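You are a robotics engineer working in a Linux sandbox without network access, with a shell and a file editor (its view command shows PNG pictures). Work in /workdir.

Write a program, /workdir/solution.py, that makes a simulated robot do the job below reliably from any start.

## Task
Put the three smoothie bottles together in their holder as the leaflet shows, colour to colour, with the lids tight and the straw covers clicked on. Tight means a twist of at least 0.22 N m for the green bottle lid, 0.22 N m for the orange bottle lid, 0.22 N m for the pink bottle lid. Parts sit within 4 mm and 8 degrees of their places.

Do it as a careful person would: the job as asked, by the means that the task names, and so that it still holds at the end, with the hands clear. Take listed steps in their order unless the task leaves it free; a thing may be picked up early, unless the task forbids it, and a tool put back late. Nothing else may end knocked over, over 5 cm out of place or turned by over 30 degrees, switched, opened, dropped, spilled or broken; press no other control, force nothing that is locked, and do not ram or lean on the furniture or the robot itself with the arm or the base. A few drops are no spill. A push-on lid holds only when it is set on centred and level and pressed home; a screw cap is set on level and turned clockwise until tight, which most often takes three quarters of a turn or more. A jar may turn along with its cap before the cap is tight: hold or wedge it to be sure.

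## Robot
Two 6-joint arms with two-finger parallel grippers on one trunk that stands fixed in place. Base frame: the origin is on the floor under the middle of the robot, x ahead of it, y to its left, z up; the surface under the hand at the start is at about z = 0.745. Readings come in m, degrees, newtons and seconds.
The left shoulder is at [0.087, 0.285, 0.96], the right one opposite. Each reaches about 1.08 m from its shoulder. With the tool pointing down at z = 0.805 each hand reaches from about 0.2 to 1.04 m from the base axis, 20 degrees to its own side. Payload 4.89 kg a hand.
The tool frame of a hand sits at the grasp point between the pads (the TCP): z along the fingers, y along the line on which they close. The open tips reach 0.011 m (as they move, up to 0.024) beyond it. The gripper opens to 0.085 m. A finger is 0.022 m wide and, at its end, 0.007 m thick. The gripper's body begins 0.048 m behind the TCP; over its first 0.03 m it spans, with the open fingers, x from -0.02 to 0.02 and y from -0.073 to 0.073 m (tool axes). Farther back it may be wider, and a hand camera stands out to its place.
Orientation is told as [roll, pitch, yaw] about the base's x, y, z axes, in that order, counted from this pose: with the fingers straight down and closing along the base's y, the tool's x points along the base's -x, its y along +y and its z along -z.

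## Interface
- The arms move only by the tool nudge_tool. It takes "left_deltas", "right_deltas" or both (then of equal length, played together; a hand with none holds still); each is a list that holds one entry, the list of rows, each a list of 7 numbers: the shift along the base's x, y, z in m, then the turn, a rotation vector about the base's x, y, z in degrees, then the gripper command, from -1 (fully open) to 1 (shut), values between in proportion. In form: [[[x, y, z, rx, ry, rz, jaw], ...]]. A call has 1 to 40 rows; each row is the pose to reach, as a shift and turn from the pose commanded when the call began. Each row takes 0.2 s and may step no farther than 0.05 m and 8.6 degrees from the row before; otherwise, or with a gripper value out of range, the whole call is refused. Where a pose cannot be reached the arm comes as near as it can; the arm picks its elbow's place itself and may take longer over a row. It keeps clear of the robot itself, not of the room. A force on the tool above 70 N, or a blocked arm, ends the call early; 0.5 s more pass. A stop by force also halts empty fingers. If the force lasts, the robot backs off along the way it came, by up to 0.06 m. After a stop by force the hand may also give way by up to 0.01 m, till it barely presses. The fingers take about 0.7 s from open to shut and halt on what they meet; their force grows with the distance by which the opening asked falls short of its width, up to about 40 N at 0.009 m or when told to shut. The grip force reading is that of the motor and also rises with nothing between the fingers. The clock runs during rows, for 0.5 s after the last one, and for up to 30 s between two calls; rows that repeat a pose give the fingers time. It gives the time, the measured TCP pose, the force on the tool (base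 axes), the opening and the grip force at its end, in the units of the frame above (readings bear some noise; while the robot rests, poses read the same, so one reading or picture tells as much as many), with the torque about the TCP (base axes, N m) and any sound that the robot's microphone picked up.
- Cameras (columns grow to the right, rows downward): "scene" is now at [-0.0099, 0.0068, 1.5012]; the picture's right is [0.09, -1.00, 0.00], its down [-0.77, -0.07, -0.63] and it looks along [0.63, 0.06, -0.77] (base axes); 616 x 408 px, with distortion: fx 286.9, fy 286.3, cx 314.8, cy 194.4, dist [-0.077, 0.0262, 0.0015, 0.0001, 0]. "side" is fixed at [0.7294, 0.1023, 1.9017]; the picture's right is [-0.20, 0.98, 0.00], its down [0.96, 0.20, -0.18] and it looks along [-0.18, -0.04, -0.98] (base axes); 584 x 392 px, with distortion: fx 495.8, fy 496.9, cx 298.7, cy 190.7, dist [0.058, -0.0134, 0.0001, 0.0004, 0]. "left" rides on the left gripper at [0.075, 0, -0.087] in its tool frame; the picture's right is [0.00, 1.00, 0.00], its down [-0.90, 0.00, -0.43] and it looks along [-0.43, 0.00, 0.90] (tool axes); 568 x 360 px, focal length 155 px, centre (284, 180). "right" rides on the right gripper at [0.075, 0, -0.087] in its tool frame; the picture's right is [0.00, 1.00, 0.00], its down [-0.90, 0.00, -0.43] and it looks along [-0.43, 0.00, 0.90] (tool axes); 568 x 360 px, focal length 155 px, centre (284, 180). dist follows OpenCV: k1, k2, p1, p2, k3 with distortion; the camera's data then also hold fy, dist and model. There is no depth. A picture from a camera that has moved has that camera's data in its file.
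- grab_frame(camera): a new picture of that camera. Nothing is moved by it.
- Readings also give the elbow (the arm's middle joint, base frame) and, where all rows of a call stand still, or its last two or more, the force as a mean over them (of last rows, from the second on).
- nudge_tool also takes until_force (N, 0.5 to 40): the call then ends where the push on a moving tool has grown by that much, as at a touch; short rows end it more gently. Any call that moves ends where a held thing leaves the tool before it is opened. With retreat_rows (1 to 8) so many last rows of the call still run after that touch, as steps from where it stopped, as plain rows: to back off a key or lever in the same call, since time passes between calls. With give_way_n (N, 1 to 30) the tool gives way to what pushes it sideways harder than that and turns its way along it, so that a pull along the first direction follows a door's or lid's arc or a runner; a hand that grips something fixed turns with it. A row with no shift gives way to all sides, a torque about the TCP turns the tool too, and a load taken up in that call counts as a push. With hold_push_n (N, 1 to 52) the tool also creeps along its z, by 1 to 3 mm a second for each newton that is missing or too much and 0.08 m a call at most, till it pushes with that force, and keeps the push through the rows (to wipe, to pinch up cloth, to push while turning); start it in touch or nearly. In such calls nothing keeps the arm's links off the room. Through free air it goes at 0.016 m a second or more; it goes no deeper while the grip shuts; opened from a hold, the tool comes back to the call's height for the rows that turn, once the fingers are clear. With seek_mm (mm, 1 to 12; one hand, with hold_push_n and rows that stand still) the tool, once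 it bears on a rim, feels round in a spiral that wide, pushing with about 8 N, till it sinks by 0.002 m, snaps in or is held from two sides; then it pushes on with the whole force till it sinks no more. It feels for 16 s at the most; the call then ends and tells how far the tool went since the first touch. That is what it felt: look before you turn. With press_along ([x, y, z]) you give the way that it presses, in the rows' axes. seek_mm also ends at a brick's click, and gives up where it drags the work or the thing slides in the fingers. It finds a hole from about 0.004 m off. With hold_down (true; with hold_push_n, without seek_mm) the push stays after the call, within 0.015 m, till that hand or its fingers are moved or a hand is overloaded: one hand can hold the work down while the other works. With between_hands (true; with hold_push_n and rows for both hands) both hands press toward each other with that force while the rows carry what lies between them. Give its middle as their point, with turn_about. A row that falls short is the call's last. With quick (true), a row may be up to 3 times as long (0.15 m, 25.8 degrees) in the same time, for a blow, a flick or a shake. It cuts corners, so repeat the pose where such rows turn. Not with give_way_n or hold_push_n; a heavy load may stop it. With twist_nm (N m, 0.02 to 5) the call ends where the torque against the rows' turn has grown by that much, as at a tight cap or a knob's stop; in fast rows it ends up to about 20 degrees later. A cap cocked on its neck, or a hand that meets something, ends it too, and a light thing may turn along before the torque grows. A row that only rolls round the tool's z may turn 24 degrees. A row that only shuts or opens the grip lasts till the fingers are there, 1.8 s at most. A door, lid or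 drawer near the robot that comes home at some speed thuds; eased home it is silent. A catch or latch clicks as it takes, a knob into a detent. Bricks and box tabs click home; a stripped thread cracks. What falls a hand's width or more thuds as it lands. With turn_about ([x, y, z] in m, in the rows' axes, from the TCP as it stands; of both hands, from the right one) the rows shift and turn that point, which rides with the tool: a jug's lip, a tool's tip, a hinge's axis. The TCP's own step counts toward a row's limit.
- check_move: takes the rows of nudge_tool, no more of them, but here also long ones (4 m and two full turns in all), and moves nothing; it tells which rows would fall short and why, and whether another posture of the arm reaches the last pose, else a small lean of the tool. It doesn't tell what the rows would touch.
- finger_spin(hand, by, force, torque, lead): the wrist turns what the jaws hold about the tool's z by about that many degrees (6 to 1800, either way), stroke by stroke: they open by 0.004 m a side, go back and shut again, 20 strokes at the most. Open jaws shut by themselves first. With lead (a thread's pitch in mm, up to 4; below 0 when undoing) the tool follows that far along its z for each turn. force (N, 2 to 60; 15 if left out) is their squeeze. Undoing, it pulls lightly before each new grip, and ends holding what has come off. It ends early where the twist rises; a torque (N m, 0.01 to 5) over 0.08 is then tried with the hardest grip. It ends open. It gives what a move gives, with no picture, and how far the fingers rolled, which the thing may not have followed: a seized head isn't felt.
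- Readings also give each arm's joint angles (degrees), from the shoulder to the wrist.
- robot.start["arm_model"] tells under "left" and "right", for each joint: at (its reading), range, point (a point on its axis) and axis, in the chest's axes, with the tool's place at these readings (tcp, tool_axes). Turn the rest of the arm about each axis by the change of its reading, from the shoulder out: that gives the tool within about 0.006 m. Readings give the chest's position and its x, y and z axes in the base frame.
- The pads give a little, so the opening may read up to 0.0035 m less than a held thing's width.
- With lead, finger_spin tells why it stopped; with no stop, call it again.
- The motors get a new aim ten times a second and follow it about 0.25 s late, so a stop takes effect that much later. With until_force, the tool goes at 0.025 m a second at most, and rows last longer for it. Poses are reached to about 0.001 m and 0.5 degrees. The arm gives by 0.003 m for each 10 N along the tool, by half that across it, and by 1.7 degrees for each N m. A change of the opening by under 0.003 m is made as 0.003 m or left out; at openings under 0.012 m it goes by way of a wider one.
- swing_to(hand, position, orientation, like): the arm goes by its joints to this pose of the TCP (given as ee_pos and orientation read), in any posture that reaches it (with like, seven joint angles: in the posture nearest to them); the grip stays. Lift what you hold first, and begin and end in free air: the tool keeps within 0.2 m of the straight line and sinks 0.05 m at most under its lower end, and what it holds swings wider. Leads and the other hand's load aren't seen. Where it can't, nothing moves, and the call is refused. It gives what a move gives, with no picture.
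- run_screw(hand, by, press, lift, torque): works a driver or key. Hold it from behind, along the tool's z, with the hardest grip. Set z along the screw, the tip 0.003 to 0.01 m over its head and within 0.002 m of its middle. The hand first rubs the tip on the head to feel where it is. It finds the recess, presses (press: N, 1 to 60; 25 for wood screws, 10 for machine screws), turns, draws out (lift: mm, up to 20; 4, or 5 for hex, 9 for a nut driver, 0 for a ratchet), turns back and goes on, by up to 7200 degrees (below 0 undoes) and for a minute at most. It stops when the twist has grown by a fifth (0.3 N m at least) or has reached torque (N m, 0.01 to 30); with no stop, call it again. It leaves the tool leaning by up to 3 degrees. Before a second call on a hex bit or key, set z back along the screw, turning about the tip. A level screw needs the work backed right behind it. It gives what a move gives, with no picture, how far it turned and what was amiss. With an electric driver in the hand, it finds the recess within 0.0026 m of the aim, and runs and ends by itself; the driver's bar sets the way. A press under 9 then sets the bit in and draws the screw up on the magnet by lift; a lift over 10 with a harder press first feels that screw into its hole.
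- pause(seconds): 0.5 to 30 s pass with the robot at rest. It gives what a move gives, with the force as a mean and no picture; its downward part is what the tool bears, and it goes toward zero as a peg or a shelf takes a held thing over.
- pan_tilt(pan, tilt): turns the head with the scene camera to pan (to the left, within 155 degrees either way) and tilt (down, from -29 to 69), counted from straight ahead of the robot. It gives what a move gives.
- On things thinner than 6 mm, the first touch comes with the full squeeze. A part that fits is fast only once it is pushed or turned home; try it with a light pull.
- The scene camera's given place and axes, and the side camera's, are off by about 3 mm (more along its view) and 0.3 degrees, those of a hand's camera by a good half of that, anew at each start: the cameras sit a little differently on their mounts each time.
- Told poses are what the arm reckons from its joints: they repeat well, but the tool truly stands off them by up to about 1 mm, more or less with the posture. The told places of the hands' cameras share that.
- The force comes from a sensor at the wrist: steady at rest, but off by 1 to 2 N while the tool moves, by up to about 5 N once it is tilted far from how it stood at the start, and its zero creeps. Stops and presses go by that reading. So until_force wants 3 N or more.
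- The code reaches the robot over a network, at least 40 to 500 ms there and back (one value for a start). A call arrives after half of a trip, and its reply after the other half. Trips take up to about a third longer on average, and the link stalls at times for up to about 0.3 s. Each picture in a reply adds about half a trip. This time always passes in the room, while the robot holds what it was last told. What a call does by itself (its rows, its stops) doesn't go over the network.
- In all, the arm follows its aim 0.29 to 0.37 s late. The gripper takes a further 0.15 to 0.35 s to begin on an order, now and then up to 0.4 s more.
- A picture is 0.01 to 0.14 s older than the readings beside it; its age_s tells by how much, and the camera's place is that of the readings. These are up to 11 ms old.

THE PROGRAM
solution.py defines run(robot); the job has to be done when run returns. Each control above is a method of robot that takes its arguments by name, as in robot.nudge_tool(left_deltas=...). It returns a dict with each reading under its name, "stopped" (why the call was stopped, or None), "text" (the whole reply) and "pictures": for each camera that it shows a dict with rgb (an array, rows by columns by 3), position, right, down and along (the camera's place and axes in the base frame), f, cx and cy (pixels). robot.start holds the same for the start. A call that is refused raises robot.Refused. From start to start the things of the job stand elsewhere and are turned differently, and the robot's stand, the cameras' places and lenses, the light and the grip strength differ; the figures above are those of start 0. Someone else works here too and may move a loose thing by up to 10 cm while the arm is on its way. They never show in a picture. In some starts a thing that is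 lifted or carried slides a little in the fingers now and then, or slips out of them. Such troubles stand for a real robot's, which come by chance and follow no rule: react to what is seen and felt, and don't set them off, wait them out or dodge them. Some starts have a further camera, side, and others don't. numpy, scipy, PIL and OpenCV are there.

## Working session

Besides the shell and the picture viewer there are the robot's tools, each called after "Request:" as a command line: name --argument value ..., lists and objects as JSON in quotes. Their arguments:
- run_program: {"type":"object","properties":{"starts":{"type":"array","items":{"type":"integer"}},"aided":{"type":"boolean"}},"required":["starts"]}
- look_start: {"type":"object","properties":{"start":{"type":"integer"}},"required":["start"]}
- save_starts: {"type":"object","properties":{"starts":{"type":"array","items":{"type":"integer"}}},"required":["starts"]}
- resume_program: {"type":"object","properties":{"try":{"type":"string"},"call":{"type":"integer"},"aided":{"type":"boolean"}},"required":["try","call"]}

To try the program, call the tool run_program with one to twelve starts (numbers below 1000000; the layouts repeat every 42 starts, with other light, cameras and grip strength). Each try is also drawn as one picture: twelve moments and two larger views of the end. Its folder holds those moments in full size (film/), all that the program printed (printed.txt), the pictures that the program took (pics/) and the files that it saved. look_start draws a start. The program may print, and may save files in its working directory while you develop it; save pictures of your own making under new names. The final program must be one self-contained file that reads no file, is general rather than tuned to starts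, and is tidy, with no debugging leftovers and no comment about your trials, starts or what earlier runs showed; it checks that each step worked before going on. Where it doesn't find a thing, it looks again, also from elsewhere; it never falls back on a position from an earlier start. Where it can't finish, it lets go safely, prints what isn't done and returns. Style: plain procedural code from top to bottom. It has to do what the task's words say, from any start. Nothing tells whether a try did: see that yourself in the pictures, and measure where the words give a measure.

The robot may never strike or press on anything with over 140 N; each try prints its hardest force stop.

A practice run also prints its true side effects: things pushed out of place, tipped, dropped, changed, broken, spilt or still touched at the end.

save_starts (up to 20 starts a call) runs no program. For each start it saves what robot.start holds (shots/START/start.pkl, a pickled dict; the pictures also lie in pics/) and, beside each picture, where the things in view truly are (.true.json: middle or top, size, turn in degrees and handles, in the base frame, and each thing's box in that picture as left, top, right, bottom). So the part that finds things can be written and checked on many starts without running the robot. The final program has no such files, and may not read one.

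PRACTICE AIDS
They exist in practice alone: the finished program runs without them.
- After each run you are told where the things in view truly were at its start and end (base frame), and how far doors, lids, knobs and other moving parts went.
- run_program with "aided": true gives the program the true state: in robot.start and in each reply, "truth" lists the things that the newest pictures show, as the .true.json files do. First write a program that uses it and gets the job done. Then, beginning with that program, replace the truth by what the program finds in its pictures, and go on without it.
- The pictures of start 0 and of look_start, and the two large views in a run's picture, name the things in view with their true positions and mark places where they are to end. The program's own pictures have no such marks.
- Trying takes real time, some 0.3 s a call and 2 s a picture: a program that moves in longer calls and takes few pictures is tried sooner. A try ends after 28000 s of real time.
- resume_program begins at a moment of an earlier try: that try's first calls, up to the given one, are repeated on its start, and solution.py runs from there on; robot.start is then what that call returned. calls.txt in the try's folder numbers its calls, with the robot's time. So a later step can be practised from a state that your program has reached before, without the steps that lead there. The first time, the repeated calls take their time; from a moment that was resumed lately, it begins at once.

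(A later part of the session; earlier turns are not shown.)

```bash
cd /workdir && wc -l src/*.py
```

```text
  162 src/a_head.py
  300 src/b_arm.py
  343 src/c_sight.py
  245 src/d_look.py
   70 src/dev_collect.py
   31 src/dev_log.py
   22 src/dev_reach.py
   21 src/dev_straws.py
  667 src/e_work.py
 1861 total
```

```bash
cd /workdir && cat src/a_head.py && cat src/c_sight.py
```

```text
"""Put three smoothie bottles together in their holder, in the leaflet's order.

Bottles, strainers, lids, straws, covers. Each part is found with the hand cameras
by fitting its shape to several pictures, is stood up first if it lies, and is then
taken from above and fitted. Every step is checked by touch and by sight.
Lengths are in metres and angles in degrees, unless a comment says otherwise.
"""
import re
from functools import lru_cache
from itertools import islice, product
from types import SimpleNamespace as Record

import cv2
import numpy as np
from scipy import ndimage
from scipy.spatial.transform import Rotation

HANDS = ("left", "right")
COLOURS = ("green", "orange", "pink")
KINDS = ("bottle", "strainer", "lid", "straw", "cover")
PAINTED = ("bottle", "lid", "cover")
UP = np.array([0.0, 0.0, 1.0])
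TOOL_DOWN = np.diag([-1.0, 1.0, -1.0])
FULL_OPEN = 0.085
TABLE_Z = 0.745

# Each kind of thing as rounded boxes about its middle, in mm:
# middle x, y, z, half size x, y, z, and the radius of the upright edges.
SOLIDS = {
    "bottle": [(0, 0, -12, 27, 27, 50, 8), (0, 0, 50, 22, 22, 12, 22)],
    "strainer": [(0, 0, -4, 17, 17, 11, 17), (0, 0, 11, 21, 21, 4, 21)],
    "lid": [(0, 0, -5.75, 26, 26, 12.25, 26), (0, 0, 12, 9, 9, 6, 9)],
    "straw": [(0, 0, 0, 4, 4, 84, 4)],
    "cover": [(0, 0, 0, 13.5, 13.5, 22, 13.5)],
    "holder": [(0, 0, 0, 39, 124, 25, 0), (0, 0, 20, 31, 160, 8, 15)],
    "stand": [(0, 0, 0, 21, 83, 22.5, 0)],
    "board": [(0, 0, 0, 160, 380, 6, 0)],
    "leaflet": [(0, 0, z, 96 * (0.59 - z / 265), 210, 22, 0) for z in range(-110, 111, 44)],
    "wall": [(0, 0, 0, 1500, 50, 1500, 0)],
    "robot": [(20, 0, 780, 150, 560, 30, 0), (0, 0, 1150, 130, 130, 370, 130)],
}
HEIGHT = {"bottle": 0.124, "strainer": 0.030, "lid": 0.036, "straw": 0.168, "cover": 0.044}
WIDTH = {"bottle": 0.054, "strainer": 0.042, "lid": 0.052, "straw": 0.008, "cover": 0.027}
POCKETS = dict(zip(COLOURS, np.array([(0, 0.085, 0), (0, 0, 0), (0, -0.085, 0)])))
# How high over the table the middle of each part is when it is home, and the faces that it is aimed at.
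SEAT = {"bottle": 0.079, "strainer": 0.134, "lid": 0.1475, "straw": 0.105, "cover": 0.176,
        "holder": 0.037, "pocket": 0.062, "neck": 0.141, "flange": 0.149, "straw end": 0.177}
STRAW_PLACES = np.array([(0, y, 0.0615) for y in (0.055, 0, -0.055)])
CAMERA = np.array([0.075, 0.0, -0.087])

# The arms: first pivot, link lengths and the wrist's offset from the arm's plane.
PIVOT = {"left": np.array([0.06, 0.42, 0.96]), "right": np.array([0.06, -0.42, 0.96])}
SIDE = {"left": 1, "right": -1}
UPPER_ARM, FOREARM, WRIST_OFFSET, WRIST_LINK, TOOL_LENGTH = 0.425, 0.392, 0.134, 0.100, 0.242

RANDOM = np.random.default_rng(0)

state = Record()


class Setback(Exception):
    """A step did not work out."""


# ---------------------------------------------------------------- geometry

def unit(v):
    return v / np.maximum(np.linalg.norm(v, axis=-1, keepdims=True), 1e-12)


def turn(axis, angle):
    return Rotation.from_rotvec(np.asarray(axis, float) * angle, degrees=True).as_matrix()


def turn_vector(R):
    return Rotation.from_matrix(R).as_rotvec(degrees=True)


def angle_between(a, b):
    return float(np.degrees(np.arctan2(np.linalg.norm(np.cross(a, b)), a @ b)))


def level(angle):
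    """The level direction with this heading."""
    return np.array([np.cos(np.radians(angle)), np.sin(np.radians(angle)), 0.0])


def heading(v):
    return float(np.degrees(np.arctan2(v[1], v[0])))


def frame(z, y):
    """Axes with the given z and with y as near as can be to the given one."""
    z = unit(z)
    x = unit(np.cross(y, z))
    return np.column_stack([x, np.cross(z, x), z])


def tool_down(yaw):
    return turn(UP, yaw) @ TOOL_DOWN


def at_height(p, z):
    return np.array([p[0], p[1], z])


def thing(kind, p, R=np.eye(3), colour=None):
    """A thing at a pose. A part that has been fitted gets the colour of its pocket as its home."""
    boxes = np.array(SOLIDS.get(kind, ())) / 1000
    return Record(kind=kind, colour=colour, p=np.array(p, float), R=R, boxes=boxes, home=None)


def moved(t, p, R):
    return Record(**{**vars(t), "p": p, "R": R})


def tilt(t):
    return angle_between(t.R[:, 2], UP)


def distance_to(t, points):
    """Signed distance of points from the surface of a thing."""
    local = (points - t.p) @ t.R
    nearest = np.inf
    for box in t.boxes:
        q = np.abs(local - box[:3]) - box[3:6]
        x, y, z = q[..., 0] + box[6], q[..., 1] + box[6], q[..., 2]
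        r = np.hypot(np.maximum(x, 0), np.maximum(y, 0)) + np.minimum(np.maximum(x, y), 0) - box[6]
        d = np.hypot(np.maximum(r, 0), np.maximum(z, 0)) + np.minimum(np.maximum(r, z), 0)
        nearest = np.minimum(nearest, d)
    return nearest


def surface_points(t):
    """Points on the upright faces of a part, in its own axes."""
    points = []
    for box in t.boxes:
        ring = cross_section(box[3], box[6], 16)
        for z in np.linspace(-box[5], box[5], int(box[5] / 0.006) + 2):
            points.append(np.column_stack([ring, np.full(len(ring), z)]) + box[:3])
    return np.concatenate(points)


def cross_section(half, corner, count):
    """Points round a square with rounded corners, which is a circle if corner equals half."""
    a = np.arange(count) * 2 * np.pi / count
    ray = np.column_stack([np.cos(a), np.sin(a)])
    big, small = np.abs(ray).max(1), np.abs(ray).min(1)
    flat = half - corner
    along = flat * (big + small)
    on_corner = along + np.sqrt(np.maximum(along ** 2 - 2 * flat ** 2 + corner ** 2, 0))
    return ray * np.where(half * small / big <= flat, half / big, on_corner)[:, None]


def lowest_z(t):
    return float((surface_points(t) @ t.R[2]).min() + t.p[2])


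def highest_z(t):
    return float((surface_points(t) @ t.R[2]).max() + t.p[2])


# ---------------------------------------------------------------- seeing

SHADES = ("green", "orange", "pink", "pale", "blue", "steel", "dark", "light")
STANCES = {"bottle": (0, 90), "strainer": (0, 79, 180), "lid": (0, 90, 145, 180), "cover": (0, 90, 180)}
MARK = {"bottle": 0.011, "strainer": 0.004, "lid": -0.005, "straw": 0.0, "cover": 0.0}  # middle of the coloured part
COMPASS = np.array([level(a)[:2] for a in np.arange(16) * 22.5 + 5], np.float32)


def ring(half, z, corner=None, x=0, y=0):
    points = cross_section(half, half if corner is None else corner, 20) + (x, y)
    return np.column_stack([points, np.full(20, z)])


def corners(xs, ys, zs):
    return np.array([(x, y, z) for x in xs for y in ys for z in zs], float)


def outlines_of(kind, colour):
    """What a thing looks like: convex shapes (mm), each with its shade, weight and the way it faces.

    For the holder, colour tells instead which face shows at each of its pockets.
    """
    flat = np.zeros(3)
    if kind == "bottle":
        band = corners((26.5,), (-25, 25), (-6, 28))
        return [*[(band @ turn(UP, a).T, colour, 1, level(a)) for a in (0, 90, 180, 270)],
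                (np.vstack([ring(27, -61, 8), ring(27, 32, 8)]), "pale", 0.7, flat),
                (np.vstack([ring(22, 44), ring(21, 62)]), "pale", 0.7, flat),
                (ring(18, 62), "dark", 0.7, UP)]
    if kind == "strainer":
        flange, basket = np.vstack([ring(21.2, 7), ring(21.2, 15)]), np.vstack([ring(17, -15), ring(17, 7)])
        return [(flange, "pale", 0.7, flat), (flange, "light", 0.5, flat), (basket, "pale", 0.5, flat),
                (basket, "light", 0.3, flat), (ring(14.2, 15), "dark", 1.5, UP), (ring(5.3, -15), "dark", 1.5, -UP)]
    if kind == "lid":
        return [(np.vstack([ring(26, -18), ring(26, 6.5)]), colour, 1, flat),
                (np.vstack([ring(9, 6.5), ring(9, 18)]), colour, 0.3, flat),
                (ring(5.5, 18), "dark", 2, UP), (ring(22, -18), "dark", 0.5, -UP)]
    if kind == "cover":
        return [(np.vstack([ring(13.5, -22), ring(13.5, 17), ring(9, 22)]), colour, 1, flat),
                (ring(12, -22), "dark", 1, -UP)]
    if kind == "straw":
        return [(np.vstack([ring(4, -84), ring(4, 84)]), "dark", 1, flat), (ring(3.5, 84), "dark", 3, UP)]
    if kind == "lying straw":
        return [(np.vstack([ring(4, -84), ring(4, 84)]), "steel", 1, flat)]
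    if kind == "stand":
        return [(points + 1000 * place, *rest) for place in STRAW_PLACES for points, *rest in outlines_of("straw", None)]
    if kind == "straw end":
        return [(np.vstack([ring(4, -10), ring(4, 12)]), "dark", 1, flat), (ring(3.5, 12), "dark", 3, UP)]
    if kind == "neck":
        return [(ring(22.4, 0), "light", 1, UP), (ring(17.7, 0), "dark", 1, UP)]
    if kind == "flange":
        return [(ring(21.4, 0), "light", 1, UP), (ring(14.2, 0), "dark", 1, UP)]
    if kind == "pocket":
        return [(corners((-28.3, 28.3), (-28.3, 28.3), (0,)), "dark", 0.6, UP)]
    if kind == "holder":
        shapes = [(corners((-38.5, 38.5), (-124, 124), (-25, 25)), "blue", 0.3, flat)]
        for (name, place), face in zip(POCKETS.items(), colour):
            shapes.append((corners((-38, -29.5), (-24.5, 24.5), (25,)) + 1000 * place, name, 1, UP))
            middle = 1000 * at_height(place, SEAT[face] - SEAT["holder"])
            shapes += [(points + middle, *rest) for points, *rest in outlines_of(face, name)]
        return shapes
    return [(np.vstack([corners((-96,), (-210, 210), (-132,)), corners((0,), (-210, 210), (132,))]), "pale", 1, flat)]


@lru_cache(maxsize=None)
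def looks(kind, colour):
    """The outlines of a thing as arrays."""
    points, shades, weights, facings = zip(*outlines_of(kind, colour))
    count = max(20, *map(len, points))
    return Record(points=np.array([np.resize(p, (count, 3)) / 1000 for p in points], np.float32),
                  layers=np.array([SHADES.index(shade) for shade in shades]),
                  weights=np.array(weights), facings=np.array(facings))


def project(view, points):
    local = (points - view.p) @ view.R
    return view.centre + view.f * local[..., :2] / np.maximum(local[..., 2:], 0.01)


def sample(view, layer, pixels):
    """The shades at these pixels; not a number where nothing can be seen."""
    rows, columns = view.size
    x = np.clip(pixels[..., 0], 0, columns - 1).astype(np.float32)
    y = (np.clip(pixels[..., 1], 0, rows - 1) + layer * rows).astype(np.float32)
    flat = x.shape[0], -1
    return cv2.remap(view.shades, x.reshape(flat), y.reshape(flat), cv2.INTER_LINEAR).reshape(x.shape)


def covered(view, shapes):
    """The pixels that convex shapes cover, each given by its corners."""
    mask = np.zeros(view.size, np.uint8)
    for shape in shapes:
        points = chain(shape[:, None], shape[None], 9, 0)[..., :3].reshape(-1, 3)
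        points = points[(points - view.p) @ view.R[:, 2] > 0.01]
        if len(points):
            cv2.fillConvexPoly(mask, cv2.convexHull(np.round(project(view, points)).astype(np.int32)), 1)
    return mask > 0


def finger_mask(view, opening):
    """Where the gripper hides the room."""
    h, tip = opening / 2, tip_reach(opening)
    pad = corners((-0.012, 0.012), (h - 0.001, h + 0.009), (tip + 0.001, tip - 0.04))
    links = np.vstack([corners((-0.012, 0.016), (h + 0.002, h + 0.022), (tip - 0.042,)),
                       corners((0.018,), (0.008, 0.066), (-0.075, -0.10))])
    palm = corners((-0.004, 0.012), (0, 0.03), (-0.048, -0.10))
    return covered(view, [view.tool[0] + (shape * (1, side, 1)) @ view.tool[1].T
                          for shape in (pad, links, palm) for side in (-1, 1)])


def silhouette(view, t):
    return covered(view, looks(t.kind, t.colour).points @ t.R.T + t.p)


def blanked(view, things, above=0.0):
    """The view without these things, or without as much of them as lies above a height."""
    boxes = [corners(*(box[:3] + np.outer((-1, 1), box[3:6])).T) @ t.R.T + t.p for t in things for box in t.boxes]
    hidden = covered(view, [np.maximum(box, (-np.inf, -np.inf, above)) for box in boxes if box[:, 2].max() > above])
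    return Record(**{**vars(view), "shades": np.where(np.tile(hidden, (len(SHADES), 1)), np.nan, view.shades)})


def on_table():
    return [t for t in state.things if t.kind not in ("robot", "wall", "board", "straw")]


def unhidden(t, views):
    """The views with those things blanked out that hide a part, or whose edges could pass for a fallen straw."""
    points = surface_points(t)[::3] @ t.R.T + t.p
    others = [other for other in on_table() if other is not t and distance_to(other, t.p) > 0.005]
    for view in views:
        rays = chain(points, view.p, 40, 0)[:, 2:, :3]
        hiding = [other for other in others if distance_to(other, rays).min() < -0.002]
        yield blanked(view, on_table() if t.kind == "straw" and tilt(t) > 35 else hiding)


def wood_tint(view, tint, hidden):
    """The tint that bare wood would have at each pixel."""
    rows, columns = np.indices(view.size)
    rays = np.dstack([columns - view.centre[0], rows - view.centre[1], np.full(view.size, view.f)]) @ view.R.T
    spots = view.p[:2] + rays[..., :2] * (view.p[2] - TABLE_Z) / np.maximum(-rays[..., 2:], 1e-3)
    table = ((spots > state.table[0]) & (spots < state.table[1])).all(-1) & ~hidden
    for t in state.things:
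        if t.kind == "leaflet":
            table &= ~silhouette(view, t)
    warmth = tint.sum(-1)
    wood = table & (np.abs(tint[..., 0] - tint[..., 1] + 0.07) < 0.25)
    if wood.sum() > 4000:
        state.wood[view.hand] = np.median(tint[wood & (warmth > np.percentile(warmth[wood], 80) - 0.3)], axis=0)
    usual = state.wood[view.hand]
    wood &= np.abs(warmth - usual.sum()) < 0.3
    sums = cv2.blur(cv2.blur(np.dstack([tint * wood[..., None], wood]).astype(np.float32), (61, 61)), (41, 41))
    return (sums[..., :2] + 0.03 * usual) / (sums[..., 2:] + 0.03)


def make_view(hand, picture, tool, opening):
    """A picture as layers that tell how much each pixel is of each shade, judged against the wood."""
    view = Record(hand=hand, tool=tool, p=picture["position"] + tool[1] @ state.camera_shift[hand],
                  R=np.column_stack([picture["right"], picture["down"], picture["along"]]), f=picture["f"],
                  centre=np.array([picture["cx"], picture["cy"]]) - 0.5, size=picture["rgb"].shape[:2])
    hidden = finger_mask(view, opening)
    hidden[[0, -1]] = hidden[:, [0, -1]] = True
    rgb = cv2.GaussianBlur(picture["rgb"].astype(np.float32), (0, 0), 0.6)
    tint = -np.diff(np.log(rgb + 8), axis=-1)
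    u, v = np.moveaxis(tint - wood_tint(view, tint, hidden | (rgb[..., 0] < 60)), -1, 0)
    glare = 0.15 * np.clip((rgb[..., 0] - 200) / 55, 0, 1)
    plain = np.clip((0.55 - np.abs(u - v)) / 0.25, 0, 1)
    lit = np.clip((rgb.max(-1) - 25) / 30, 0, 1)
    layers = [(v - u - 0.25) / 0.55 * np.clip(-u / 0.25, 0, 1),
              (u + v + glare - 0.13) / 0.3 * np.clip((u + glare + 0.05) / 0.15, 0, 1) * np.clip(v / 0.1 + 1, 0, 1),
              (u - v - 0.2) / 0.45 * np.clip(u / 0.15 + 1, 0, 1),
              (-u - v - 0.07) / 0.35 * plain * lit,
              (-u - v - 0.2) / 0.6 * plain,
              cv2.morphologyEx(-tint.sum(-1), cv2.MORPH_TOPHAT, cv2.getStructuringElement(cv2.MORPH_ELLIPSE, (13, 13))) / 0.4]
    light = np.log(rgb.mean(-1) + 8) / 0.6
    layers = np.array([*np.clip(layers, 0, 1), -light, light], np.float32)
    layers[:, hidden] = np.nan
    view.shades = layers.reshape(-1, view.size[1])
    return view


def match(t, p, R, views, reach):
    """For each of many poses of a thing, how long its outlines show in the views, and how long they are."""
    model = looks("lying straw" if t.kind == "straw" and tilt(t) > 35 else t.kind, t.colour)
    points = (model.points.reshape(-1, 3) @ R.swapaxes(1, 2) + p[:, None]).reshape(len(p), *model.points.shape)
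    facings = model.facings @ R.swapaxes(1, 2)
    along = np.array([1 / 6, 1 / 2, 5 / 6], np.float32)[:, None]
    depth = np.array([0.6, 1.0, 1.4], np.float32)[:, None]
    shown = length = 0
    for view in views:
        pixels = project(view, points).astype(np.float32)
        hull = np.take_along_axis(pixels, (COMPASS @ pixels.swapaxes(2, 3)).argmax(-1)[..., None], 2)
        sides = np.roll(hull, -1, 2) - hull
        lengths = np.hypot(sides[..., 0], sides[..., 1])
        out = max(1.2, reach * view.f / np.linalg.norm(t.p - view.p)) * sides[..., ::-1] * (1, -1)
        out = (out / (lengths[..., None] + 1e-6))[..., None, :] * depth
        on_edge = hull[..., None, :] + sides[..., None, :] * along
        layers = model.layers[:, None, None]
        step = np.clip(sample(view, layers, on_edge - out) - sample(view, layers, on_edge + out), -1, 1)
        toward = (facings * unit(view.p - points[:, :, :20].mean(2))).sum(-1)
        weights = model.weights * np.where(model.facings.any(1), np.clip(toward / 0.25, 0, 1), 1)
        weights = (weights[..., None] * lengths)[..., None] / 3
        shown = shown + np.nansum(step * weights, axis=(1, 2, 3))
        length = length + (np.isfinite(step) * weights).sum((1, 2, 3))
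    return shown, length


def refine(t, views, shift, swing, rounds=12, axes=np.eye(3)):
    """Fit the pose of a thing to the views by a narrowing random search.

    shift and swing give the first spread along and about the three axes.
    """
    random = np.random.default_rng(0)
    p, R = t.p, t.R
    for scale in np.geomspace(1, 0.0005 / np.max(shift), rounds):
        steps = random.normal(size=(2, 32, 3)) * scale
        steps = np.concatenate([steps, -steps], 1)
        shifts, turns = (steps[0] * shift) @ axes.T, (steps[1] * swing) @ axes.T
        turned = Rotation.from_rotvec(turns, degrees=True).as_matrix() @ R
        shown, length = match(t, p + shifts, turned, views, scale * np.max(shift))
        best = np.argsort(0.15 * length - shown)[:8]
        p, R = p + shifts[best].mean(0), turn(turns[best].mean(0), 1) @ R
    return judged(moved(t, p, R), views)


def judged(t, views):
    """The thing with its merit, for comparing fits to the same views, and the share of it that shows."""
    shown, length = match(t, *single(t.p, t.R), views, 0.002)
    t.merit, t.share = shown[0] - 0.15 * length[0], shown[0] / max(length[0], 30)
    return t


def floor_z(points):
    """The height of the table or the board under these points."""
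    on_board = distance_to(state.board, points * (1, 1, 0) + (0, 0, state.board.p[2])) < 0
    return np.where(on_board, TABLE_Z + 0.012, TABLE_Z)


def rested(t):
    """The thing, lowered or raised till it rests on the table or the board."""
    points = surface_points(t) @ t.R.T + t.p
    return moved(t, t.p + UP * (floor_z(points) - points[:, 2]).max(), t.R)


def find_near(kind, colour, spot, views, spread, guesses=()):
    """The best fit of a part near a spot, in any of the ways that it may stand or lie, or as guessed."""
    fits = [refine(t, views, 0.003, 5, 7) for t in guesses]
    for lean in STANCES[kind]:
        t = thing(kind, spot, turn((0, 1, 0), lean), colour)
        R = Rotation.from_rotvec(np.outer(np.linspace(0, 360, 160), UP), degrees=True).as_matrix() @ t.R
        p = rested(t).p + (RANDOM.normal(size=(160, 3)) * spread - R[:, :, 2] * MARK[kind]) * (1, 1, 0)
        shown, length = match(t, p, R, views, 0.008)
        for i in np.argsort(0.15 * length - shown)[:2]:
            fits.append(refine(moved(t, p[i], R[i]), views, (0.006, 0.006, 0.003), (0, 0, 12), 7))
    fits.sort(key=lambda t: -t.merit)
    best = fits[0]
    flipped = moved(best, best.p + 2 * MARK[kind] * best.R[:, 2], best.R * (1, -1, -1))
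    return max((refine(t, views, 0.003, 7) for t in (*fits[:3], flipped)), key=lambda t: t.merit)


def find_flat(t, views, spread, swing, reach):
    """The best fit of a large thing that stands level, somewhere round its given pose."""
    p = t.p + RANDOM.uniform(-1, 1, (2000, 3)) * spread
    R = Rotation.from_rotvec(np.outer(RANDOM.uniform(-swing, swing, 2000), UP), degrees=True).as_matrix() @ t.R
    shown, length = match(t, p, R, views, reach)
    fits = [refine(moved(t, p[i], R[i]), views, (0.7 * reach, 0.7 * reach, 0), (0, 0, 4))
            for i in np.argsort(0.15 * length - shown)[:6]]
    return max(fits, key=lambda fit: fit.merit)


def find_holder_near(guess, views, spread, swing):
    """The best fit of the holder. A fit that is off by one pocket is nearly as good, so these are compared."""
    fit = find_flat(guess, views, (spread, spread, 0), swing, 0.02)
    shifted = (moved(fit, fit.p + fit.R @ place, fit.R) for place in POCKETS.values())
    return max((refine(t, views, (0.004, 0.004, 0), (0, 0, 2)) for t in shifted), key=lambda t: t.merit)


def votes_for(shade, views, heights, reach):
    """A grid of points round the holder at these heights, and how well the views agree on a shade at each."""
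    low, high = np.clip([state.holder.p[:2] - reach, state.holder.p[:2] + reach], *state.table)
    points = np.stack(np.meshgrid(heights, *map(np.arange, low, high, (0.004, 0.004)), indexing="ij"), -1)[..., [1, 2, 0]]
    votes = []
    for z, plane in zip(heights, points):
        clear = (blanked(view, on_table(), 0 if shade == "steel" else z) for view in views)
        seen = np.array([sample(view, SHADES.index(shade), project(view, plane)) for view in clear])
        votes.append(np.nansum(seen, 0) / np.maximum(np.isfinite(seen).sum(0), 2))
    return points, np.array(votes) ** 2


def likely_spots(shade, views, heights, count, reach=1):
    """The places where most views agree on a patch of a shade."""
    points, votes = votes_for(shade, views, TABLE_Z + np.array(heights), reach)
    votes = ndimage.gaussian_filter(votes, (0.5, 3, 3)) - ndimage.gaussian_filter(votes, (0.5, 11, 11))
    peaks = (votes == ndimage.maximum_filter(votes, (5, 11, 11))) & (votes > 0.02)
    return points[peaks][np.argsort(-votes[peaks])[:count]]


def best_views(point, views, count):
    """The nearest views that show a point."""
    showing = [view for view in views if np.isfinite(sample(view, 0, project(view, point[None, None]))).all()]
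    return sorted(showing, key=lambda view: np.linalg.norm(view.p - point))[:count]


def candidates(kind, colour, views):
    """Fits of a part wherever the views hint at it on the table."""
    spots = [*likely_spots(colour or "pale", views, [0.022], 4 if colour else 10)]
    if kind == "bottle":
        spots += [*likely_spots(colour, views, [0.08], 3)]
    for spot in spots:
        near = [*unhidden(rested(thing(kind, spot)), best_views(spot, views, 5))]
        if len(near) >= 2:
            yield find_near(kind, colour, spot, near, 0.008)


def perched_candidates(kind, colour, views):
    """Fits of a part in any pose, wherever the views hint at it on or against the other things."""
    for spot in likely_spots(colour or "pale", views, np.arange(0.025, 0.21, 0.01), 8, 0.3):
        t = thing(kind, spot, colour=colour)
        near = [*unhidden(t, best_views(spot, views, 5))]
        if len(near) >= 2:
            R = Rotation.from_quat(RANDOM.normal(size=(1000, 4))).as_matrix()
            p = spot + RANDOM.normal(size=(1000, 3)) * 0.007 - R[:, :, 2] * MARK[kind]
            shown, length = match(t, p, R, near, 0.008)
            fits = [refine(moved(t, p[i], R[i]), near, 0.006, 15) for i in np.argsort(0.15 * length - shown)[:5]]
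            yield max(fits, key=lambda fit: fit.merit)


def straw_candidates(views):
    """Fits of a straw in the holes of the stand, and along the lines where the views agree on steel."""
    for place in STRAW_PLACES:
        t = thing("straw", state.stand.p + state.stand.R @ place)
        yield refine(t, best_views(t.p, views, 4), (0.002, 0.002, 0), 0)
    points, votes = votes_for("steel", views, TABLE_Z + np.arange(0.004, 0.18, 0.004), 0.6)
    cells = np.column_stack(np.unravel_index(np.argsort(-votes, axis=None)[:1500], votes.shape))
    for _ in range(4):
        middles = RANDOM.choice(cells, 20000)
        ways = unit(RANDOM.choice(cells, 20000) - middles + RANDOM.normal(size=middles.shape))
        lines = middles[:, None] + ways[:, None] * np.arange(-20, 21, 2)[:, None]
        best = ndimage.map_coordinates(np.pad(votes, 1), lines.T + 1, order=1).sum(0).argmax()
        near = np.linalg.norm(cells[:, None] - lines[best], axis=-1).min(1) < 5
        cells = cells[~near] if (~near).sum() > 10 else cells
        axis = ways[best, [1, 2, 0]] * np.copysign(1, ways[best, 0])
        t = thing("straw", points[tuple(middles[best])], frame(axis, level(heading(axis) + 90)))
        yield refine(t, [*unhidden(t, best_views(t.p, views, 6))], (0.003, 0.003, 0.015), (2, 2, 0), axes=t.R)
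```

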